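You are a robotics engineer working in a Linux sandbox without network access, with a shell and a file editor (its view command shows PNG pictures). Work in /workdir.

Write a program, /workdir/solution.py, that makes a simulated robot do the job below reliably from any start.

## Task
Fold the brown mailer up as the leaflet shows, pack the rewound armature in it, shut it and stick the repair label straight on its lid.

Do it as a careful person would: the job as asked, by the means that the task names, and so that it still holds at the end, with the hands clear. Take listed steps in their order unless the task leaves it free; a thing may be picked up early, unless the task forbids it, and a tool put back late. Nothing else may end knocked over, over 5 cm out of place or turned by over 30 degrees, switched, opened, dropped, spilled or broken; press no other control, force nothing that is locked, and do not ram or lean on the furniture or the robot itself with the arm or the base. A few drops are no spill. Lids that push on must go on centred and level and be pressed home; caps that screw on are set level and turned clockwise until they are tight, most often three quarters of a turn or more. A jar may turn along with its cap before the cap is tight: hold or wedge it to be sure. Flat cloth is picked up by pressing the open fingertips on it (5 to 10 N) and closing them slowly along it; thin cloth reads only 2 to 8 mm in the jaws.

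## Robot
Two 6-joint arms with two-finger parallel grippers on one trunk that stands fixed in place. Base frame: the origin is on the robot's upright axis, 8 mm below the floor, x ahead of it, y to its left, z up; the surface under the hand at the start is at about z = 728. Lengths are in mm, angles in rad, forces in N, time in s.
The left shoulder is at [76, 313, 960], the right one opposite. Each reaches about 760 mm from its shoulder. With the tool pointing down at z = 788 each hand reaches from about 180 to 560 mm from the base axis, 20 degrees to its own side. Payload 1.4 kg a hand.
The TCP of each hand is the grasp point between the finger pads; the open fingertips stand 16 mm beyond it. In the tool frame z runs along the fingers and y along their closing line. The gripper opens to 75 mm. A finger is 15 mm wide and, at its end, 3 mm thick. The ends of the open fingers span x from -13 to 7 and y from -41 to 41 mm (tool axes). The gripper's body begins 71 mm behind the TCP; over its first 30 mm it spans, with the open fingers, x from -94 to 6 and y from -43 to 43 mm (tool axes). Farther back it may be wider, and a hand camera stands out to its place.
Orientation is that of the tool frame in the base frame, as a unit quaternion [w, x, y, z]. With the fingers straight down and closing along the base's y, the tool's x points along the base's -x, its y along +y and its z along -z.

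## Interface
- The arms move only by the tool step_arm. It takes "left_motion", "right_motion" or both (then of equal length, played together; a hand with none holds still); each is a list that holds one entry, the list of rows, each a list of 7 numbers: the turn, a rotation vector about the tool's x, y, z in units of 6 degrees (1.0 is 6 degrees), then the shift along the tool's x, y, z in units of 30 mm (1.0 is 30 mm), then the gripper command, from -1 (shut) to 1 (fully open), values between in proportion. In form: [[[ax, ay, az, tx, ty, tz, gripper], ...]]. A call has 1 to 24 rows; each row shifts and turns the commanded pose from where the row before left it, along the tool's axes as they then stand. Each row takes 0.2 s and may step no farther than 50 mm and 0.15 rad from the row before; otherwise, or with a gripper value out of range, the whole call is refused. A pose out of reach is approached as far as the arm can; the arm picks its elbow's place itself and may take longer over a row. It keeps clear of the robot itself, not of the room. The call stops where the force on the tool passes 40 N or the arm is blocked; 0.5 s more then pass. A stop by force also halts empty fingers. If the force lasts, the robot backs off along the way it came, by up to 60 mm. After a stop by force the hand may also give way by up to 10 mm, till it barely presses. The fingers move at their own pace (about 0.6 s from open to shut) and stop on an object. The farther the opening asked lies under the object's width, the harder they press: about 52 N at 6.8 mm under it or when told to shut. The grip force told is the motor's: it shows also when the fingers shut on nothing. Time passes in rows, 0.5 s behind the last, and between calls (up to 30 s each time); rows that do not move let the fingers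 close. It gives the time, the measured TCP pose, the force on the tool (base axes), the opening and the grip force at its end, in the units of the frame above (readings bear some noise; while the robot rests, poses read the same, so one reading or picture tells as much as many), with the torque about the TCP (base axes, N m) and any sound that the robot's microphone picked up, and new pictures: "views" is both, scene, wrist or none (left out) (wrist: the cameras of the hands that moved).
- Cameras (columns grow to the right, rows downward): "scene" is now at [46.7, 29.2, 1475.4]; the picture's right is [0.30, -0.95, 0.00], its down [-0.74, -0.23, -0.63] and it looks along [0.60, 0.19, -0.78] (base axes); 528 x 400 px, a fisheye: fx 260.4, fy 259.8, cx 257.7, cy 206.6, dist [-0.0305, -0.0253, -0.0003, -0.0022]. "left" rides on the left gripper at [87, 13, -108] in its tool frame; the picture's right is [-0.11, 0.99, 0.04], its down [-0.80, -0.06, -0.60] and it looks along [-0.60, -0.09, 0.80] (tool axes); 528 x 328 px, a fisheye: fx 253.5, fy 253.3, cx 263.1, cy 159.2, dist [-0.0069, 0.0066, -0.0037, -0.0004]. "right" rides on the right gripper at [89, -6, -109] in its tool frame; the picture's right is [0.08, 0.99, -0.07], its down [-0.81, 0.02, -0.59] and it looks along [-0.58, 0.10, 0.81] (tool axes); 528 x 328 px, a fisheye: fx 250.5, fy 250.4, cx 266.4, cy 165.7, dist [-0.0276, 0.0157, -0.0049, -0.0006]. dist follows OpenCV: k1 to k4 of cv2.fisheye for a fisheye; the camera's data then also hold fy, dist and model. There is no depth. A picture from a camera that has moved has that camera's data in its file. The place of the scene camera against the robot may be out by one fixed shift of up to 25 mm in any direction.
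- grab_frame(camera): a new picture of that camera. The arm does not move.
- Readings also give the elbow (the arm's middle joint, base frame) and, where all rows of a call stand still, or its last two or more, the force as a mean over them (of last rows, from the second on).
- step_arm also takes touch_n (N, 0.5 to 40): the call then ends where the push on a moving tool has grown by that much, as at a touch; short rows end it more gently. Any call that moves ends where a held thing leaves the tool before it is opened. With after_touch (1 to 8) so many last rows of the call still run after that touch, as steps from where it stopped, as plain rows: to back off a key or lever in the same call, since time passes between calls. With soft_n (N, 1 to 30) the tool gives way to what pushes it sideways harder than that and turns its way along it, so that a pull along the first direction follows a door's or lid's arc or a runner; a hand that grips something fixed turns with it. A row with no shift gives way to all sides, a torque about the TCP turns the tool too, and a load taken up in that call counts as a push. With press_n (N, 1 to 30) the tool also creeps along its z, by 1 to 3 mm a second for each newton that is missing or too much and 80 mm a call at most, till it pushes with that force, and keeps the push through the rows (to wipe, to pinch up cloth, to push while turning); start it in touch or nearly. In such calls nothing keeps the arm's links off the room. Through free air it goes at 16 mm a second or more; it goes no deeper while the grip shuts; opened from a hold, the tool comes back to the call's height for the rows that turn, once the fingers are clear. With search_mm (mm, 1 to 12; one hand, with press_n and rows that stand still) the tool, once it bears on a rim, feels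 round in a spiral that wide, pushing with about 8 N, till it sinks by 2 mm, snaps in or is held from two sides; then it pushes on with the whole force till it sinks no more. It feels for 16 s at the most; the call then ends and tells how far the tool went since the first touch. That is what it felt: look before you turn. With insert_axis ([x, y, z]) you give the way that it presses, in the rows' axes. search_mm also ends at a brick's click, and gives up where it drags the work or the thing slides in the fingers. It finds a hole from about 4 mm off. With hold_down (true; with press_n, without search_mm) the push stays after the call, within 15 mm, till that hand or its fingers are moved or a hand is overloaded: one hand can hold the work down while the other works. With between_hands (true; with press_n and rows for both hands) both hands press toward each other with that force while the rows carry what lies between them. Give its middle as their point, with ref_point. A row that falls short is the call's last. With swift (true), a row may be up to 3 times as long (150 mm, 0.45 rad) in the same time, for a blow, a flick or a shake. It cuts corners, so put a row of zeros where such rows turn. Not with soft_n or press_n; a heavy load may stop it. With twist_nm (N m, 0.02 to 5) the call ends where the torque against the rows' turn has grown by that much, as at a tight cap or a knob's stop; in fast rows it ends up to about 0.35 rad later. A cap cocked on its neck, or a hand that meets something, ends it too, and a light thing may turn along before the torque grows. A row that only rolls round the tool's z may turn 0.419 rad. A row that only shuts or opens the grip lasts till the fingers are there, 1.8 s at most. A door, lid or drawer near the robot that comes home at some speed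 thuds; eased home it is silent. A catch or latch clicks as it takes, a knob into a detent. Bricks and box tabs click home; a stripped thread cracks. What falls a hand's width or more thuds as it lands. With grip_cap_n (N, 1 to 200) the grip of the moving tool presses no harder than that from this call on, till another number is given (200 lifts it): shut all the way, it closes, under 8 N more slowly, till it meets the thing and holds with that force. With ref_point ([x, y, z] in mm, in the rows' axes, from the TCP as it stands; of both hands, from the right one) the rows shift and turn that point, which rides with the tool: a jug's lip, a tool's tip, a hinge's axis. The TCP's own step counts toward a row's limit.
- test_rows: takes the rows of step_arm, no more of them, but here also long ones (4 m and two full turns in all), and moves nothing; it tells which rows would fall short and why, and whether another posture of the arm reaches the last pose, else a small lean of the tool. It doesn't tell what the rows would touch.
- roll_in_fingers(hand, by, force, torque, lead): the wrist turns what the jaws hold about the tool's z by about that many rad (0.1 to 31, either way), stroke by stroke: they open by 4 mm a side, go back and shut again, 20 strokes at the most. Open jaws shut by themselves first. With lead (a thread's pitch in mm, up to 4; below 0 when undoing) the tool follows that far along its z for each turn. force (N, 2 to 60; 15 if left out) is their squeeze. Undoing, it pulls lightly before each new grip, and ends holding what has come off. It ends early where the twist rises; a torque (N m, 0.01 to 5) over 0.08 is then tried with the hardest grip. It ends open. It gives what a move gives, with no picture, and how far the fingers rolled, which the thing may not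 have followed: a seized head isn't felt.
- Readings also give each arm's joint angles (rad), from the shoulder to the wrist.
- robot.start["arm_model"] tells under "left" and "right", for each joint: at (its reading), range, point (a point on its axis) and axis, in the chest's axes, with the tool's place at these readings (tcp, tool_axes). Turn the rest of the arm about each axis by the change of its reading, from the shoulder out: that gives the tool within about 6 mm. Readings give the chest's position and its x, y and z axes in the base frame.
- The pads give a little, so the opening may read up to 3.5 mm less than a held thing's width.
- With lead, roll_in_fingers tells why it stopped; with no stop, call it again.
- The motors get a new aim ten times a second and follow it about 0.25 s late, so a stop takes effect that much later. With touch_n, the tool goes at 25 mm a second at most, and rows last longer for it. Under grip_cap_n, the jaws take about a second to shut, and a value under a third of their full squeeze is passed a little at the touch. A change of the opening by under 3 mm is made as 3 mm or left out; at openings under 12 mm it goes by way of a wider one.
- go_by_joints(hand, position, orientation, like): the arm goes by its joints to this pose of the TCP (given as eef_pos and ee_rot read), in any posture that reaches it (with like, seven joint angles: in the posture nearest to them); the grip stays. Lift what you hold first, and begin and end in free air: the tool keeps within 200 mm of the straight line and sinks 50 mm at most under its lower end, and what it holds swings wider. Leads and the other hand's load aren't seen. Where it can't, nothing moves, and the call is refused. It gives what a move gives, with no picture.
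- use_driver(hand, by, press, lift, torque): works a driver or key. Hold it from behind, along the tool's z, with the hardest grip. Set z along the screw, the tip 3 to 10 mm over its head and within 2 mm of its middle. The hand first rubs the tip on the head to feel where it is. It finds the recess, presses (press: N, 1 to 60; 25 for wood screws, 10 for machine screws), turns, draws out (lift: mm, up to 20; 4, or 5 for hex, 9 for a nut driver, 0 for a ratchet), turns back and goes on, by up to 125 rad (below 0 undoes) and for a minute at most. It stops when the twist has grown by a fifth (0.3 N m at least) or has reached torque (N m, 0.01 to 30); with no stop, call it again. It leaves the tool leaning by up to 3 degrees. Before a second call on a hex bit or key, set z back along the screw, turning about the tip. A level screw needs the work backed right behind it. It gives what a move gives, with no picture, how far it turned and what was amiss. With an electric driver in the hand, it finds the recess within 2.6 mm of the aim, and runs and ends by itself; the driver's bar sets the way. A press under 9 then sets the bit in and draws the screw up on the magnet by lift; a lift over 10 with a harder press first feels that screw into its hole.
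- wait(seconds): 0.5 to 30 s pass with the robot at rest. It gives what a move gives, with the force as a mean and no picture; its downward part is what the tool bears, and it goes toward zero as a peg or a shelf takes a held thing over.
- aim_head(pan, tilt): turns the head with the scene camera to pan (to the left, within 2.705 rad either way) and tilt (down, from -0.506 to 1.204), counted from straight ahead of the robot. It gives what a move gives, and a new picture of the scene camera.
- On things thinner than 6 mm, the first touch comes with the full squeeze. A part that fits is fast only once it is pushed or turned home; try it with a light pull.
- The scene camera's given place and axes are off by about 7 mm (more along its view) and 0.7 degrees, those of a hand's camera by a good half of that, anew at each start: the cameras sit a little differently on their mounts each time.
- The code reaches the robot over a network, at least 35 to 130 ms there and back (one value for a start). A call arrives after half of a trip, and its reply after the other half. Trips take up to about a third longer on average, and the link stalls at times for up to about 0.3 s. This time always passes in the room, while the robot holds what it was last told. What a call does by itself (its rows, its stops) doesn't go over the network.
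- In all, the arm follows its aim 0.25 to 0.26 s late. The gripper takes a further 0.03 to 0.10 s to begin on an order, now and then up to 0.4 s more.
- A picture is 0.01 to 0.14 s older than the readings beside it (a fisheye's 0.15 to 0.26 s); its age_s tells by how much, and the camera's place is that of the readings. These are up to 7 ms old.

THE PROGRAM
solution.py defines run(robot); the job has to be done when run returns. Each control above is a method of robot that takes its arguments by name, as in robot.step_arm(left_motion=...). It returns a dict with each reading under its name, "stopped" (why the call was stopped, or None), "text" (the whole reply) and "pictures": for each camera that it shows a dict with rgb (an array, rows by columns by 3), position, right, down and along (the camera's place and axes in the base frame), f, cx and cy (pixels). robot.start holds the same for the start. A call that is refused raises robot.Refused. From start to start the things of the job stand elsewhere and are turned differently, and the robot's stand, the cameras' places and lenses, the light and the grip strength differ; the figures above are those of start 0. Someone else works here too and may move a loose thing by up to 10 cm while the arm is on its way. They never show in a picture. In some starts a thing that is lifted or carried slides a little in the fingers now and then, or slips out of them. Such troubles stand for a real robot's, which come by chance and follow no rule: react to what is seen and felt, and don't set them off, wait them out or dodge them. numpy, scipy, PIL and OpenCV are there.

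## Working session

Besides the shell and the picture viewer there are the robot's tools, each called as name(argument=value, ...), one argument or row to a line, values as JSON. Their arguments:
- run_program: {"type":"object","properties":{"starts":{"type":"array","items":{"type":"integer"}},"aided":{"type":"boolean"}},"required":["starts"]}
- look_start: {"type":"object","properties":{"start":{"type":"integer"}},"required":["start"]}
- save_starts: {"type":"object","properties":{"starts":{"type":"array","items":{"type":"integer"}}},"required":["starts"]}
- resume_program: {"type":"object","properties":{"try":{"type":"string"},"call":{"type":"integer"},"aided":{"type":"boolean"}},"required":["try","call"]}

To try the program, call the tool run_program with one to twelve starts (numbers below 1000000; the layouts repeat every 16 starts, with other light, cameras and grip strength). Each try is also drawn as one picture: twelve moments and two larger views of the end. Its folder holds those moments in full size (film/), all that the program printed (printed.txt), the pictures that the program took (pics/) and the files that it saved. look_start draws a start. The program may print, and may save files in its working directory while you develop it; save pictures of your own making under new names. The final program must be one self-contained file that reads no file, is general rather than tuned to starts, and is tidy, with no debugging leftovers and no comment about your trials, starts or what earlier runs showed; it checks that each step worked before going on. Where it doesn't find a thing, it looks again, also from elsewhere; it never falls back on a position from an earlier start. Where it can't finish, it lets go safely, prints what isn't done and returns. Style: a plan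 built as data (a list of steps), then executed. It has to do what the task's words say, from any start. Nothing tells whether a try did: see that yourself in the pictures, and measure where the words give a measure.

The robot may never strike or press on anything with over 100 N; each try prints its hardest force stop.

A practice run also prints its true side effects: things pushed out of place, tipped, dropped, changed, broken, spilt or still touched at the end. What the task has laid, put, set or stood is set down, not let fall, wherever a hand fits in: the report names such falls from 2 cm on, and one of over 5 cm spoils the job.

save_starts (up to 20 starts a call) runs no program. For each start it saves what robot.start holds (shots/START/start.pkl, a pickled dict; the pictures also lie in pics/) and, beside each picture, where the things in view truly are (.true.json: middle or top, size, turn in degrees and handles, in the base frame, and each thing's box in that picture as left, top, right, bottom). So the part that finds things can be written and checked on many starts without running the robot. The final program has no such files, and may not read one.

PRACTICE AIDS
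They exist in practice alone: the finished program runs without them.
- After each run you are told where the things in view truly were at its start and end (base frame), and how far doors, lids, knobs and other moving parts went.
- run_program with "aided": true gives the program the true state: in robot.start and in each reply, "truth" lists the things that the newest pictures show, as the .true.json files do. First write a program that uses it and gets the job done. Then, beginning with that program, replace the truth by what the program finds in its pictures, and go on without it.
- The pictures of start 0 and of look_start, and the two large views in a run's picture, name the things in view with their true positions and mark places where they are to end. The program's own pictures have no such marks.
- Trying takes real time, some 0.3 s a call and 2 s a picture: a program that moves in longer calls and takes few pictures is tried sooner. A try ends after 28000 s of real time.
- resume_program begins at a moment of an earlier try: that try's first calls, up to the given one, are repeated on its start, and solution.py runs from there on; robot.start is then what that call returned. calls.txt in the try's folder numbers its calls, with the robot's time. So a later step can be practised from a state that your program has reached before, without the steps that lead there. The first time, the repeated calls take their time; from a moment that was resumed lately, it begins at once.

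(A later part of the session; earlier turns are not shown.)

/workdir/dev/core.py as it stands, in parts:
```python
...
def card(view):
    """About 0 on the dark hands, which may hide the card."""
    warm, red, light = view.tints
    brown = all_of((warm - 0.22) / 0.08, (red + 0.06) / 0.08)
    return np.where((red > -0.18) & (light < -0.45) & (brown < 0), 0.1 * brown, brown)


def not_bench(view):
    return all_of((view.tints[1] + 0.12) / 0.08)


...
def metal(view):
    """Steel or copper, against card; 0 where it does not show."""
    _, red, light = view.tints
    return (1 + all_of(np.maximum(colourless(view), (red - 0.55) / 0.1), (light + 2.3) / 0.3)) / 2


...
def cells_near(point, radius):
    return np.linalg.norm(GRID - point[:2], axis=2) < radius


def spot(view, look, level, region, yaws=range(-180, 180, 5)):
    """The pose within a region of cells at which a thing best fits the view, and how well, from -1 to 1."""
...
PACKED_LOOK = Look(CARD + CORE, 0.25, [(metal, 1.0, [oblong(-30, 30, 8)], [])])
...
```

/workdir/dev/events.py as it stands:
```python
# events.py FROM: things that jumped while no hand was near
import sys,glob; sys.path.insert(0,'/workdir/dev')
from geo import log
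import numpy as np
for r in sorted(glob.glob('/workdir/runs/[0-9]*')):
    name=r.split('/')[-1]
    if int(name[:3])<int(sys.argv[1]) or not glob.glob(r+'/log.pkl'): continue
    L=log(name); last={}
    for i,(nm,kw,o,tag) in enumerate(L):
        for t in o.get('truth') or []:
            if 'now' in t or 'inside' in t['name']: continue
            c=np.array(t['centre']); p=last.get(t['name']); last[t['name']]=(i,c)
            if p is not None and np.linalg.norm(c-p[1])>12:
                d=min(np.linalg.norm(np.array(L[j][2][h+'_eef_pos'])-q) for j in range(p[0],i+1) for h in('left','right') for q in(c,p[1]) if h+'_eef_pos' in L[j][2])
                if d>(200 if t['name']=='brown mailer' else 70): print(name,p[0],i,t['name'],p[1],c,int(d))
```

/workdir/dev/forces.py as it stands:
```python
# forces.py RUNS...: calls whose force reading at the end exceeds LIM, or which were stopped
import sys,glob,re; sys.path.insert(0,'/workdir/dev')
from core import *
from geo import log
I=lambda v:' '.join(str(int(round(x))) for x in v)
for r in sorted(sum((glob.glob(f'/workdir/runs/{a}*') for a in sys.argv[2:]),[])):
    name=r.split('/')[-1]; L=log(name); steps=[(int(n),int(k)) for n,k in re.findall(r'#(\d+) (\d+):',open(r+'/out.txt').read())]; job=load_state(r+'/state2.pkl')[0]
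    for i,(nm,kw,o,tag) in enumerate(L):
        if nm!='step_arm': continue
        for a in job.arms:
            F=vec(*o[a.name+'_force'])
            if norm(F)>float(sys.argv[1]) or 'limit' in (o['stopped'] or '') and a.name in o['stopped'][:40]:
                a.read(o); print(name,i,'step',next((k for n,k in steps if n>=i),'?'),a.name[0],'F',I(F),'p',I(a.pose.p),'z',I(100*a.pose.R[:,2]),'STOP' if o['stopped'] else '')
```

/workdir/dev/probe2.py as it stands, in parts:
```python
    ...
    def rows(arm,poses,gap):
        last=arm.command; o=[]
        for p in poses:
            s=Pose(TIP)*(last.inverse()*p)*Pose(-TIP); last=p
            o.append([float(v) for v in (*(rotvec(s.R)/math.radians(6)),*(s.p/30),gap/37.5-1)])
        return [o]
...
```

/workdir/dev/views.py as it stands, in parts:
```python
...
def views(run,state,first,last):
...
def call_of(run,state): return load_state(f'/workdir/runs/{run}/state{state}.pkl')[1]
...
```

run_program(
  starts=[45,35,36,37,38,39],
  aided=true,
)

```text
start 45: the program ran to its end; ended at 91 s after 65 calls; force stops 0; side effects: none; picture: runs/111_start45/film.png
truly, at the start (base frame, mm): brown mailer middle [517.0, 95.0, 718.0], turned 148.0 degrees; rewound armature middle [639.0, 310.0, 734.0], turned -92.0 degrees; brown mailer inside top [515.0, 91.0, 719.0], turned 148.0 degrees; repair label middle [467.0, -336.0, 792.0], turned -75.0 degrees; label feeder middle [515.0, -323.0, 754.0], turned -75.0 degrees; brown mailer right inner wall middle [354.0, 198.0, 718.0], turned to -0.0 degrees (shut 90.0, open 0.0); brown mailer right wall top middle [381.0, 181.0, 718.0], turned to -0.0 degrees (shut 90.0, open 0.0); brown mailer right front ear middle [460.0, 219.0,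 718.0], turned to -0.0 degrees (shut 90.0, open 0.0); brown mailer right outer wall middle [409.0, 163.0, 718.0], turned to -0.0 degrees (shut 90.0, open 0.0)
truly, at the end (base frame, mm): brown mailer middle [517.0, 95.0, 718.0], turned 148.0 degrees; rewound armature middle [639.0, 310.0, 734.0], turned -92.0 degrees; brown mailer inside top [515.0, 91.0, 719.0], turned 148.0 degrees; repair label middle [467.0, -336.0, 792.0], turned -75.0 degrees; brown mailer right inner wall middle [354.0, 198.0, 718.0], turned to -0.0 degrees (shut 90.0, open 0.0); label feeder middle [515.0, -323.0, 754.0], turned -75.0 degrees; brown mailer right wall top middle [381.0, 181.0, 718.0], turned to -0.0 degrees (shut 90.0, open 0.0); brown mailer right front ear middle [460.0, 219.0, 718.0], turned to -0.0 degrees (shut 90.0, open 0.0); brown mailer right outer wall middle [409.0, 163.0, 718.0], turned to -0.0 degrees (shut 90.0, open 0.0); brown mailer right back ear middle [380.0, 94.0, 718.0], turned to 0.0 degrees (shut 90.0, open 0.0); brown mailer tuck flap middle [399.0, -92.0, 718.0], turned to -0.0 degrees (shut 90.0, open 0.0); brown mailer front wall middle [558.0, 159.0, 718.0], turned to 0.0 degrees (shut 90.0, open 0.0); brown mailer right lid wing middle [345.0, 26.0, 718.0], turned to 0.0 degrees (shut 90.0, open 0.0); brown mailer left lid wing middle [528.0, -90.0, 718.0], turned to 0.0 degrees (shut 90.0, open 0.0); brown mailer lid middle [437.0, -32.0, 718.0], turned to -0.0 degrees (shut 90.0, open 0.0); brown mailer back wall middle [476.0, 30.0, 718.0], turned to -0.0 degrees (shut 90.0, open 0.0)
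truly, parts that move: brown mailer right inner wall turns from 90 (shut) to 0 (open) degrees: -0 at the start, -0 to -0 on the way, -0 at the end; brown mailer right wall top turns from 90 (shut) to 0 (open) degrees: -0 at the start, -0 to -0 on the way, -0 at the end; brown mailer right front ear turns from 90 (shut) to 0 (open) degrees: -0 at the start, -0 to -0 on the way, -0 at the end; brown mailer right outer wall turns from 90 (shut) to 0 (open) degrees: -0 at the start, -0 to -0 on the way, -0 at the end; brown mailer right back ear turns from 90 (shut) to 0 (open) degrees: 0 at the start, 0 to 0 on the way, 0 at the end; brown mailer back wall turns from 90 (shut) to 0 (open) degrees: -0 at the start, -0 to -0 on the way, -0 at the end; brown mailer right lid wing turns from 90 (shut) to 0 (open) degrees: 0 at the start, 0 to 0 on the way, 0 at the end; brown mailer front wall turns from 90 (shut) to 0 (open) degrees: 0 at the start, 0 to 0 on the way, 0 at the end

start 35: the program ran to its end; ended at 882 s after 643 calls; force stops 0; side effects: none; picture: runs/111_start35/film.png
truly, at the start (base frame, mm): brown mailer middle [380.0, 21.0, 729.0], turned 110.0 degrees; rewound armature middle [446.0, 264.0, 746.0], turned 77.0 degrees; brown mailer inside top [377.0, 19.0, 731.0], turned 110.0 degrees; repair label middle [336.0, -315.0, 803.0], turned -94.0 degrees; brown mailer left back ear middle [351.0, -113.0, 729.0], turned to 0.0 degrees (shut 90.0, open 0.0); brown mailer left lid wing middle [277.0, -133.0, 729.0], turned to 0.0 degrees (shut 90.0, open 0.0); brown mailer back wall middle [309.0, -6.0, 729.0], turned to -0.0 degrees (shut 90.0, open 0.0); brown mailer lid middle [239.0, -31.0, 729.0], turned to -0.0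 degrees (shut 90.0, open 0.0); brown mailer left outer wall middle [425.0, -99.0, 729.0], turned to -0.0 degrees (shut 90.0, open 0.0); brown mailer left wall top middle [436.0, -130.0, 729.0], turned to -0.0 degrees (shut 90.0, open 0.0); brown mailer left inner wall middle [447.0, -160.0, 729.0], turned to -0.0 degrees (shut 90.0, open 0.0); brown mailer tuck flap middle [173.0, -56.0, 729.0], turned to -0.0 degrees (shut 90.0, open 0.0); brown mailer left front ear middle [490.0, -61.0, 729.0], turned to -0.0 degrees (shut 90.0, open 0.0); label feeder middle [386.0, -318.0, 765.0], turned -94.0 degrees; brown mailer front wall middle [452.0, 47.0, 729.0], turned to 0.0 degrees (shut 90.0, open 0.0); brown mailer right lid wing middle [202.0, 70.0, 729.0], turned to 0.0 degrees (shut 90.0, open 0.0)
truly, at the end (base frame, mm): rewound armature middle [365.0, 453.0, 746.0], turned -180.0 degrees; repair label middle [382.0, 82.0, 788.0], turned -86.0 degrees; label feeder middle [384.0, -318.0, 765.0], turned -95.0 degrees; brown mailer left wall top middle [370.0, 200.0, 788.0], turned to 88.4 degrees (shut 90.0, open 0.0); brown mailer left outer wall middle [370.0, 204.0, 759.0], turned to 89.5 degrees (shut 90.0, open 0.0); brown mailer left lid wing middle [372.0, 192.0, 765.0], turned to 89.5 degrees (shut 90.0, open 0.0); brown mailer left inner wall middle [370.0, 196.0, 760.0], turned to 90.8 degrees (shut 90.0, open 0.0); brown mailer lid middle [377.0, 105.0, 786.0], turned to 91.2 degrees (shut 90.0, open 0.0); brown mailer front wall middle [330.0, 102.0, 758.0], turned to 89.1 degrees (shut 90.0, open 0.0); brown mailer back wall middle [423.0, 109.0, 759.0], turned to 91.3 degrees (shut 90.0, open 0.0); brown mailer right wall top middle [384.0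, 10.0, 788.0], turned to 94.0 degrees (shut 90.0, open 0.0); brown mailer right inner wall middle [384.0, 14.0, 759.0], turned to 85.3 degrees (shut 90.0, open 0.0); brown mailer right outer wall middle [384.0, 7.0, 759.0], turned to 89.6 degrees (shut 90.0, open 0.0); leaflet middle [693.0, 132.0, 860.0], turned -77.0 degrees
truly, parts that move: brown mailer left back ear turns from 90 (shut) to 0 (open) degrees: 0 at the start, -23.1 to 142.3 on the way, 89.4 at the end; brown mailer left lid wing turns from 90 (shut) to 0 (open) degrees: 0 at the start, -0.4 to 172 on the way, 89.5 at the end; brown mailer back wall turns from 90 (shut) to 0 (open) degrees: -0 at the start, -0 to 146.2 on the way, 91.3 at the end; brown mailer lid turns from 90 (shut) to 0 (open) degrees: -0 at the start, -1.4 to 91.5 on the way, 91.2 at the end; brown mailer left outer wall turns from 90 (shut) to 0 (open) degrees: -0 at the start, -0 to 90.4 on the way, 89.5 at the end; brown mailer left wall top turns from 90 (shut) to 0 (open) degrees: -0 at the start, -1.2 to 98.6 on the way, 88.4 at the end; brown mailer left inner wall turns from 90 (shut) to 0 (open) degrees: -0 at the start, -0.4 to 110.2 on the way, 90.8 at the end; brown mailer tuck flap turns from 90 (shut) to 0 (open) degrees: -0 at the start, -1.8 to 143.3 on the way, 88.3 at the end

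start 36: the program ran to its end; ended at 1121 s after 803 calls; force stops 0; side effects: none; picture: runs/111_start36/film.png
truly, at the start (base frame, mm): brown mailer middle [442.0, 21.0, 715.0], turned -55.0 degrees; rewound armature middle [352.0, 258.0, 732.0], turned 174.0 degrees; brown mailer inside top [446.0, 23.0, 717.0], turned -55.0 degrees; repair label middle [428.0, -301.0, 789.0], turned -109.0 degrees; brown mailer left inner wall middle [331.0, 178.0, 715.0], turned to -0.0 degrees (shut 90.0, open 0.0); brown mailer left wall top middle [349.0, 152.0, 715.0], turned to -0.0 degrees (shut 90.0, open 0.0); brown mailer left outer wall middle [368.0, 125.0, 715.0], turned to -0.0 degrees (shut 90.0, open 0.0); brown mailer left back ear middle [436.0, 158.0, 715.0], turned to 0.0 degrees (shut 90.0, open 0.0); brown mailer front wall middle [381.0, -23.0, 715.0], turned to 0.0 degrees (shut 90.0, open 0.0); brown mailer left front ear middle [315.0, 71.0, 715.0], turned to -0.0 degrees (shut 90.0, open 0.0); brown mailer right front ear middle [449.0, -116.0, 715.0], turned to -0.0 degrees (shut 90.0, open 0.0); brown mailer left lid wing middle [502.0, 196.0, 715.0], turned to 0.0 degrees (shut 90.0, open 0.0); brown mailer back wall middle [504.0, 65.0, 715.0], turned to -0.0 degrees (shut 90.0, open 0.0); brown mailer right outer wall middle [517.0, -83.0, 715.0], turned to -0.0 degrees (shut 90.0, open 0.0); brown mailer right wall top middle [536.0, -110.0, 715.0], turned to -0.0 degrees (shut 90.0, open 0.0); label feeder middle [475.0, -317.0, 751.0], turned -109.0 degrees
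truly, at the end (base frame, mm): brown mailer middle [400.0, 51.0, 715.0], turned -72.0 degrees; rewound armature middle [352.0, 445.0, 732.0], turned -180.0 degrees; repair label middle [407.0, 31.0, 774.0], turned -73.0 degrees; label feeder middle [465.0, -319.0, 751.0], turned -105.0 degrees; brown mailer left wall top middle [370.0, 141.0, 774.0], turned to 94.0 degrees (shut 90.0, open 0.0); brown mailer left outer wall middle [369.0, 145.0, 745.0], turned to 89.6 degrees (shut 90.0, open 0.0); brown mailer left inner wall middle [371.0, 138.0, 745.0], turned to 85.3 degrees (shut 90.0, open 0.0); brown mailer left lid wing middle [375.0, 133.0, 751.0], turned to 92.7 degrees (shut 90.0, open 0.0); brown mailer lid middle [400.0, 51.0, 772.0], turned to 91.5 degrees (shut 90.0, open 0.0); brown mailer back wall middle [443.0, 65.0, 745.0], turned to 91.3 degrees (shut 90.0, open 0.0); brown mailer front wall middle [355.0, 36.0, 744.0], turned to 89.1 degrees (shut 90.0, open 0.0); brown mailer right wall top middle [429.0, -40.0, 774.0], turned to 94.2 degrees (shut 90.0, open 0.0); brown mailer right outer wall middle [430.0, -43.0, 745.0], turned to 89.6 degrees (shut 90.0, open 0.0); brown mailer right inner wall middle [428.0, -36.0, 745.0], turned to 85.1 degrees (shut 90.0, open 0.0)
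truly, parts that move: brown mailer left inner wall turns from 90 (shut) to 0 (open) degrees: -0 at the start, -0 to 106.1 on the way, 85.3 at the end; brown mailer left wall top turns from 90 (shut) to 0 (open) degrees: -0 at the start, -0 to 98.4 on the way, 94 at the end; brown mailer left outer wall turns from 90 (shut) to 0 (open) degrees: -0 at the start, -0 to 90.5 on the way, 89.6 at the end; brown mailer left back ear turns from 90 (shut) to 0 (open) degrees: 0 at the start, -20.2 to 154.4 on the way, 89.4 at the end; brown mailer front wall turns from 90 (shut) to 0 (open) degrees: 0 at the start, 0 to 143.9 on the way, 89.1 at the end; brown mailer left front ear turns from 90 (shut) to 0 (open) degrees: -0 at the start, -16.2 to 170.8 on the way, 89.4 at the end; brown mailer right front ear turns from 90 (shut) to 0 (open) degrees: -0 at the start, -16.2 to 160.2 on the way, 89.4 at the end; brown mailer left lid wing turns from 90 (shut) to 0 (open) degrees: 0 at the start, -1.4 to 172 on the way, 92.7 at the end

start 37: the program ran to its end; ended at 903 s after 634 calls; force stops 0; side effects: none; picture: runs/111_start37/film.png
truly, at the start (base frame, mm): brown mailer middle [292.0, -140.0, 723.0], turned 114.0 degrees; rewound armature middle [335.0, 195.0, 740.0], turned 60.0 degrees; brown mailer inside top [289.0, -142.0, 725.0], turned 114.0 degrees; repair label middle [468.0, -492.0, 797.0], turned -56.0 degrees; brown mailer right outer wall middle [241.0, -23.0, 723.0], turned to -0.0 degrees (shut 90.0, open 0.0); brown mailer right wall top middle [228.0, 7.0, 723.0], turned to -0.0 degrees (shut 90.0, open 0.0); brown mailer right front ear middle [314.0, -5.0, 723.0], turned to -0.0 degrees (shut 90.0, open 0.0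); brown mailer right inner wall middle [215.0, 36.0, 723.0], turned to 0.0 degrees (shut 90.0, open 0.0); brown mailer right back ear middle [178.0, -65.0, 723.0], turned to 0.0 degrees (shut 90.0, open 0.0); brown mailer front wall middle [362.0, -110.0, 723.0], turned to -0.0 degrees (shut 90.0, open 0.0); brown mailer back wall middle [223.0, -171.0, 723.0], turned to -0.0 degrees (shut 90.0, open 0.0); brown mailer lid middle [154.0, -201.0, 723.0], turned to -0.0 degrees (shut 90.0, open 0.0); brown mailer left front ear middle [407.0, -216.0, 723.0], turned to -0.0 degrees (shut 90.0, open 0.0); brown mailer left outer wall middle [344.0, -258.0, 723.0], turned to -0.0 degrees (shut 90.0, open 0.0); brown mailer left back ear middle [270.0, -276.0, 723.0], turned to 0.0 degrees (shut 90.0, open 0.0); brown mailer left wall top middle [357.0, -288.0, 723.0], turned to -0.0 degrees (shut 90.0, open 0.0)
truly, at the end (base frame, mm): repair label middle [393.0, 20.0, 782.0], turned -71.0 degrees; brown mailer left wall top middle [358.0, 134.0, 782.0], turned to 93.1 degrees (shut 90.0, open 0.0); brown mailer left outer wall middle [357.0, 137.0, 753.0], turned to 89.6 degrees (shut 90.0, open 0.0); brown mailer left inner wall middle [359.0, 130.0, 753.0], turned to 86.2 degrees (shut 90.0, open 0.0); brown mailer left lid wing middle [362.0, 126.0, 759.0], turned to 92.4 degrees (shut 90.0, open 0.0); label feeder middle [510.0, -464.0, 759.0], turned -56.0 degrees; brown mailer lid middle [388.0, 44.0, 780.0], turned to 91.5 degrees (shut 90.0, open 0.0); brown mailer back wall middle [431.0, 58.0, 753.0], turned to 91.3 degrees (shut 90.0, open 0.0); brown mailer front wall middle [343.0, 29.0, 753.0], turned to 89.1 degrees (shut 90.0, open 0.0); brown mailer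 right wall top middle [418.0, -47.0, 782.0], turned to 90.2 degrees (shut 90.0, open 0.0); brown mailer right outer wall middle [419.0, -50.0, 753.0], turned to 89.5 degrees (shut 90.0, open 0.0); brown mailer right inner wall middle [416.0, -43.0, 754.0], turned to 89.1 degrees (shut 90.0, open 0.0); leaflet middle [716.0, -171.0, 855.0], turned -93.0 degrees
truly, parts that move: brown mailer right outer wall turns from 90 (shut) to 0 (open) degrees: -0 at the start, -0.3 to 90.4 on the way, 89.5 at the end; brown mailer right wall top turns from 90 (shut) to 0 (open) degrees: -0 at the start, -0 to 96.9 on the way, 90.2 at the end; brown mailer right front ear turns from 90 (shut) to 0 (open) degrees: -0 at the start, -16.4 to 169.7 on the way, 89.4 at the end; brown mailer right inner wall turns from 90 (shut) to 0 (open) degrees: 0 at the start, 0 to 111.3 on the way, 89.1 at the end; brown mailer right back ear turns from 90 (shut) to 0 (open) degrees: 0 at the start, -19 to 145.6 on the way, 89.4 at the end; brown mailer front wall turns from 90 (shut) to 0 (open) degrees: -0 at the start, -0 to 143.9 on the way, 89.1 at the end; brown mailer back wall turns from 90 (shut) to 0 (open) degrees: -0 at the start, -0 to 144.6 on the way, 91.3 at the end; brown mailer lid turns from 90 (shut) to 0 (open) degrees: -0 at the start, -1.6 to 91.5 on the way, 91.5 at the end

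start 38: the program ran to its end; ended at 905 s after 626 calls; force stops 0; side effects: post label is still touched; picture: runs/111_start38/film.png
truly, at the start (base frame, mm): brown mailer middle [466.0, 95.0, 713.0], turned 26.0 degrees; rewound armature middle [578.0, 438.0, 730.0], turned -109.0 degrees; brown mailer inside top [464.0, 99.0, 715.0], turned 26.0 degrees; repair label middle [635.0, -89.0, 787.0], turned -108.0 degrees; brown mailer tuck flap middle [368.0, 294.0, 713.0], turned to -0.0 degrees (shut 90.0, open 0.0)
truly, at the end (base frame, mm): brown mailer middle [377.0, 54.0, 713.0], turned -75.0 degrees; repair label middle [323.0, -283.0, 867.0], turned -143.0 degrees; brown mailer left wall top middle [353.0, 147.0, 772.0], turned to 92.6 degrees (shut 90.0, open 0.0); brown mailer left outer wall middle [352.0, 150.0, 743.0], turned to 89.6 degrees (shut 90.0, open 0.0); brown mailer left lid wing middle [356.0, 139.0, 750.0], turned to 91.2 degrees (shut 90.0, open 0.0); brown mailer left inner wall middle [354.0, 143.0, 743.0], turned to 86.7 degrees (shut 90.0, open 0.0); brown mailer lid middle [377.0, 55.0, 771.0], turned to 89.9 degrees (shut 90.0, open 0.0); brown mailer back wall middle [421.0, 66.0, 743.0], turned to 91.2 degrees (shut 90.0, open 0.0); brown mailer tuck flap middle [334.0, 43.0, 745.0], turned to 89.7 degrees (shut 90.0, open 0.0); brown mailer right wall top middle [401.0, -38.0, 772.0], turned to 93.7 degrees (shut 90.0, open 0.0); brown mailer front wall middle [331.0, 43.0, 743.0], turned to 89.2 degrees (shut 90.0, open 0.0); brown mailer right outer wall middle [401.0, -41.0, 743.0], turned to 89.6 degrees (shut 90.0, open 0.0); brown mailer right inner wall middle [400.0, -34.0, 743.0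], turned to 85.6 degrees (shut 90.0, open 0.0); brown mailer right lid wing middle [400.0, -30.0, 750.0], turned to 89.1 degrees (shut 90.0, open 0.0)
truly, parts that move: brown mailer tuck flap turns from 90 (shut) to 0 (open) degrees: -0 at the start, -1.5 to 127.3 on the way, 89.7 at the end; brown mailer lid turns from 90 (shut) to 0 (open) degrees: -0 at the start, -1.4 to 91.5 on the way, 89.9 at the end; brown mailer left lid wing turns from 90 (shut) to 0 (open) degrees: 0 at the start, -0.3 to 172 on the way, 91.2 at the end; brown mailer right lid wing turns from 90 (shut) to 0 (open) degrees: 0 at the start, -1.4 to 172 on the way, 89.1 at the end; brown mailer back wall turns from 90 (shut) to 0 (open) degrees: -0 at the start, -0 to 147.1 on the way, 91.2 at the end; brown mailer left back ear turns from 90 (shut) to 0 (open) degrees: 0 at the start, -25.9 to 143 on the way, 89.4 at the end; brown mailer left outer wall turns from 90 (shut) to 0 (open) degrees: -0 at the start, -0.8 to 90.4 on the way, 89.6 at the end; brown mailer right back ear turns from 90 (shut) to 0 (open) degrees: 0 at the start, -25.9 to 153.9 on the way, 89.4 at the end

start 39: the program ran to its end; ended at 832 s after 583 calls; force stops 0; side effects: none; picture: runs/111_start39/film.png
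truly, at the start (base frame, mm): brown mailer middle [335.0, 4.0, 724.0], turned -75.0 degrees; rewound armature middle [213.0, 337.0, 741.0], turned 52.0 degrees; brown mailer inside top [339.0, 5.0, 726.0], turned -75.0 degrees; repair label middle [413.0, -435.0, 798.0], turned -54.0 degrees; brown mailer left back ear middle [378.0, 135.0, 724.0], turned to 0.0 degrees (shut 90.0, open 0.0); brown mailer right inner wall middle [383.0, -182.0, 724.0], turned to -0.0 degrees (shut 90.0, open 0.0); brown mailer right wall top middle [375.0, -151.0, 724.0], turned to -0.0 degrees (shut 90.0, open 0.0); brown mailer left outer wall middle [302.0, 128.0, 724.0], turned to -0.0 degrees (shut 90.0, open 0.0); brown mailer left wall top middle [294.0, 160.0, 724.0], turned to -0.0 degrees (shut 90.0, open 0.0); brown mailer right outer wall middle [367.0, -119.0, 724.0], turned to -0.0 degrees (shut 90.0, open 0.0); brown mailer left lid wing middle [453.0, 147.0, 724.0], turned to 0.0 degrees (shut 90.0, open 0.0); brown mailer left inner wall middle [286.0, 191.0, 724.0], turned to -0.0 degrees (shut 90.0, open 0.0); brown mailer right front ear middle [292.0, -126.0, 724.0], turned to -0.0 degrees (shut 90.0, open 0.0); brown mailer right back ear middle [436.0, -88.0, 724.0], turned to 0.0 degrees (shut 90.0, open 0.0); brown mailer back wall middle [408.0, 24.0, 724.0], turned to -0.0 degrees (shut 90.0, open 0.0); brown mailer left front ear middle [234.0, 97.0, 724.0], turned to -0.0 degrees (shut 90.0, open 0.0)
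truly, at the end (base frame, mm): brown mailer middle [384.0, 48.0, 724.0], turned -76.0 degrees; repair label middle [392.0, 27.0, 783.0], turned -76.0 degrees; label feeder middle [454.0, -406.0, 760.0], turned -54.0 degrees; brown mailer left wall top middle [362.0, 140.0, 784.0], turned to 86.3 degrees (shut 90.0, open 0.0); brown mailer left outer wall middle [361.0, 144.0, 754.0], turned to 89.5 degrees (shut 90.0, open 0.0); brown mailer left inner wall middle [362.0, 137.0, 755.0], turned to 92.9 degrees (shut 90.0, open 0.0); brown mailer left back ear middle [387.0, 146.0, 752.0], turned to 89.4 degrees (shut 90.0, open 0.0); brown mailer left lid wing middle [365.0, 132.0, 760.0], turned to 92.5 degrees (shut 90.0, open 0.0); brown mailer lid middle [384.0, 48.0, 781.0], turned to 91.5 degrees (shut 90.0, open 0.0); brown mailer back wall middle [429.0, 59.0, 754.0], turned to 91.3 degrees (shut 90.0, open 0.0); brown mailer front wall middle [339.0, 37.0, 754.0], turned to 89.1 degrees (shut 90.0, open 0.0); brown mailer right wall top middle [407.0, -45.0, 783.0], turned to 93.8 degrees (shut 90.0, open 0.0); brown mailer right outer wall middle [408.0, -48.0, 754.0], turned to 89.6 degrees (shut 90.0, open 0.0); brown mailer right inner wall middle [406.0, -41.0, 754.0], turned to 85.5 degrees (shut 90.0, open 0.0)
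truly, parts that move: brown mailer left back ear turns from 90 (shut) to 0 (open) degrees: 0 at the start, -22.4 to 155.7 on the way, 89.4 at the end; brown mailer right inner wall turns from 90 (shut) to 0 (open) degrees: -0 at the start, -0 to 105.6 on the way, 85.5 at the end; brown mailer right wall top turns from 90 (shut) to 0 (open) degrees: -0 at the start, -0 to 97.9 on the way, 93.8 at the end; brown mailer left outer wall turns from 90 (shut) to 0 (open) degrees: -0 at the start, -0 to 90.5 on the way, 89.5 at the end; brown mailer left wall top turns from 90 (shut) to 0 (open) degrees: -0 at the start, -1.5 to 98.7 on the way, 86.3 at the end; brown mailer right outer wall turns from 90 (shut) to 0 (open) degrees: -0 at the start, -0 to 90.4 on the way, 89.6 at the end; brown mailer left lid wing turns from 90 (shut) to 0 (open) degrees: 0 at the start, -0.1 to 172 on the way, 92.5 at the end; brown mailer left inner wall turns from 90 (shut) to 0 (open) degrees: -0 at the start, -0.3 to 110.7 on the way, 92.9 at the end
```

```bash
cd /workdir; ./sum.sh
```

```text
== 111_start35 last 643:19 slides 4 FB 85/87 85/66 ears 100/84/97/92 draws 2 88/94 wings 90/89/34 lid 91/88 LAB [1.6 -3.5 -0.5] -0.0  
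     look |  .-3,-1 err 0,-2,0 lid=10 tuck=42 |  .-2,3 err 0,-3,0 lid=14 tuck=48 |  .-0,9 err 0,-3,0 tuck=54 |  .3,7 err 0,-3,0 lid=16 tuck=91 |  .1,-6 err 0,-2,0 lid=7 tuck=134 |  .8,-7 err -1,-3,-1 lid=14 |  .6,-1 err -3,-12,-1 |  .1,1 err -3,-12,-1 lid=19 |  .-4,-2 err -3,-11,-1 lid=22 tuck=139 |  .-6,-3 err -3,-11,-1 lid=26 tuck=142 |  .-5,-4 err -3,-11,-1 lid=32 |  .-3,-3 err -3,-11,-1 lid=42 |  .-1,0 err -2,-11,-1 lid=54 |  .pressed err -2,-12,-1 tuck=106 |  look err 0,-2,0 lid=30 tuck=84 | shut the lid: the lid did not stay shut
== 111_start36 last 803:19 slides 3 FB 85/86 86/66 ears 102/92/95/90 draws 6 95/94 wings 93/93/34 lid 92/88 LAB [-1. -0.6 -0.5] -1.1  {'label feeder': (746, 10)} STOP (left hand): the held thing left t509, 'latch_side')] 
    learn exactly where the hands and the blank are: the blank was moved
     look Rbe=90(107) |  .tilt tilt 2 B=82 |  .scooped err -3,1,1 B=89 lid=3 Ri=9 Ro=25 Rt=10 |  .rolled err -3,8,4 Rbe=95 Rfe=100 Ri=4 Ro=90 Rt=95 |  .open err -6,6,2 Rbe=89 Rfe=90 Ro=37 Rt=89 |  .drawn err -8,3,1 Ro=17 Rt=110 |  .open err -9,4,-0 Ri=2 Ro=36 Rt=93 |  .drawn err -10,3,-0 Ro=28 Rt=98 |  .open err -10,6,1 Ro=44 Rt=75 |  .drawn err -10,6,1 Ro=41 Rt=81 |  .open err -10,8,1 Ro=52 Rt=68 |  .drawn err -10,8,1 B=92 |  .top97 err -11,9,1 Rfe=87 Ro=55 Rt=105 |  .top92 err -11,9,1 Rfe=84 Ri=5 Ro=59 Rt=100 | False |  look B=81 Ri=2(90) Ro=49 Rt=63(90) | roll the right side wall over its ears: the side wall did not lock
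     look |  .-3,-3 err -1,-2,-1 lid=10 tuck=40 |  .-3,2 err -1,-3,-1 lid=14 tuck=44 |  .-2,8 err -1,-3,-1 lid=17 tuck=47 |  .-6,7 err 0,-4,-1 tuck=34 |  .-10,15 err 0,-4,-1 tilt 2 |  .18,-2 err -7,-79,-2 lid=8 |  .11,-2 err -6,-80,-2 |  .8,-2 err -5,-83,-2 lid=13 |  .-1,-1 err -6,-85,-2 |  .3,1 err -4,-144,7 lid=5 |  .4,-1 err -4,-144,7 |  .2,-2 err -2,-147,5 |  .pressed err -2,-150,4 |  look | shut the lid: the lid did not stay shut
== 111_start37 last 634:19 slides 5 FB 86/85 86/71 ears 101/86/101/86 draws 2 93/90 wings 92/91/42 lid 92/88 ARM [-1.6 8.9 21.5 LAB [-4.1 -3.8 -0.5] 0.9  
== 111_start38 last 626:18 slides 7 FB 85/87 85/67 ears 102/84/100/91 draws 3 93/94 wings 91/89/38 lid 92/88 ARM [0.8 11.8 21.5  STOP (right hand): the held thing left 509, 'latch_side')]  STOP rightow 1 (row 1: the arm would me56, 'align_label')] 
     look err -1,2,-0 tuck=90(77) | STOPPED rightow 1 (row 1: the arm would meet the other arm; short by 18.0 mm and 0.035 rad) [(2077, 'lay_label'), (2056, 'align_label')] | lay the label on the lid: an arm was stopped on its way
     look err -1,2,-0 tuck=90(77) | in hand [0.8 6.2 7. ] [2.9 3.3 -0.7] 0.3 | lab.err [-0.6 -6.9 -4.8] -1.1 tilt 23 | lay the label on the lid: the label is not in the hand
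== 111_start39 last 583:19 slides 2 FB 86/86 86/69 ears 99/92/100/91 draws 2 86/94 wings 93/92/41 lid 92/88 ARM [2.2 11.6 21.5 LAB [1.1 -2.4 -0.5] 0.1   NEAR bend_flap:r-9 NEAR leave:r-9
== 111_start45 last 65:1 slides 0 FB - - ears - draws 0 - wings - lid - 
    calib 8 8.6 | learn where the hands are: the views of the blank do not agree
    calib 8 10.6 | learn where the hands are: the views of the blank do not agree
    calib 8 5.5 | learn where the hands are: the views of the blank do not agree
```

```bash
cd /workdir && grep -h "12:pack" runs/111_start3[56]/out.txt | cut -c1-200; grep -h "search\|calib" runs/111_start45/out.txt runs/111_start36/out.txt| cut -c1-200; cat > tmp/v.py <<'E'
import sys; sys.path.insert(0,'/workdir/dev')
from views import *
g=lambda m:cv2.cvtColor(np.uint8((m+1)*127),cv2.COLOR_GRAY2BGR)
job,L,V=views('111_start45',1,5,25); vs=list(V.values()); rows=[]
for v in (vs[0],vs[2],vs[6]): rows.append(np.hstack([v.rgb[:328,:,::-1],g(card(v))[:328],g(not_bench(v))[:328]]))
for r in ('111_start35','111_start36'):
    n=call_of(r,13); job,L,V=views(r,13,n-2,n); v=max(V.values(),key=lambda v:spot(v,PACKED_LOOK,job.level,cells_near(job.box.p,32),[job.box.yaw])[1])
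    rows.append(np.hstack([v.rgb[:328,:,::-1],g(card(v))[:328],g(2*metal(v)-1)[:328]]))
cv2.imwrite('tmp/a.png',cv2.resize(np.vstack(rows),None,fx=.7,fy=.7,interpolation=cv2.INTER_AREA))
E
python3 tmp/v.py
```

```text
 look |  look | packed [0. 0.3 0.3] | #381 12:pack (393, 100, -86) | 
 look |  look | packed [0.3 0.6 0.2] | #524 12:pack (407, 107, -84) | 
search [0.95, 0.93, 0.98] | #5 0:wake (517, 95, 148) err -15,-11,1 | 
calib 8 8.6 | learn where the hands are: the views of the blank do not agree
calib 8 10.6 | learn where the hands are: the views of the blank do not agree
calib 8 5.5 | learn where the hands are: the views of the blank do not agree
search [0.65, 0.85, 0.94] | #5 0:wake (442, 21, -55) err -11,22,-0 | 
calib 8 1.2 | #25 1:learn_roughly frame [2.4 8.8 -3.5] (442, 21, -55) | 
search [0.68, 0.87, 0.95] | places [352. 75. 717.] [395. 100. 717.] | aside [350. 440. 717.] 0.0 48.0 | armature [356. 252. 717.] 175.0 0.82 | #41 2:clear_way (442, 21, -55) err -4,-4,-0 | 
calib 24 1.1 | #173 4:learn_exactly frame [-1.1 4.5 -2.3] (355, 88, -14) | 
```

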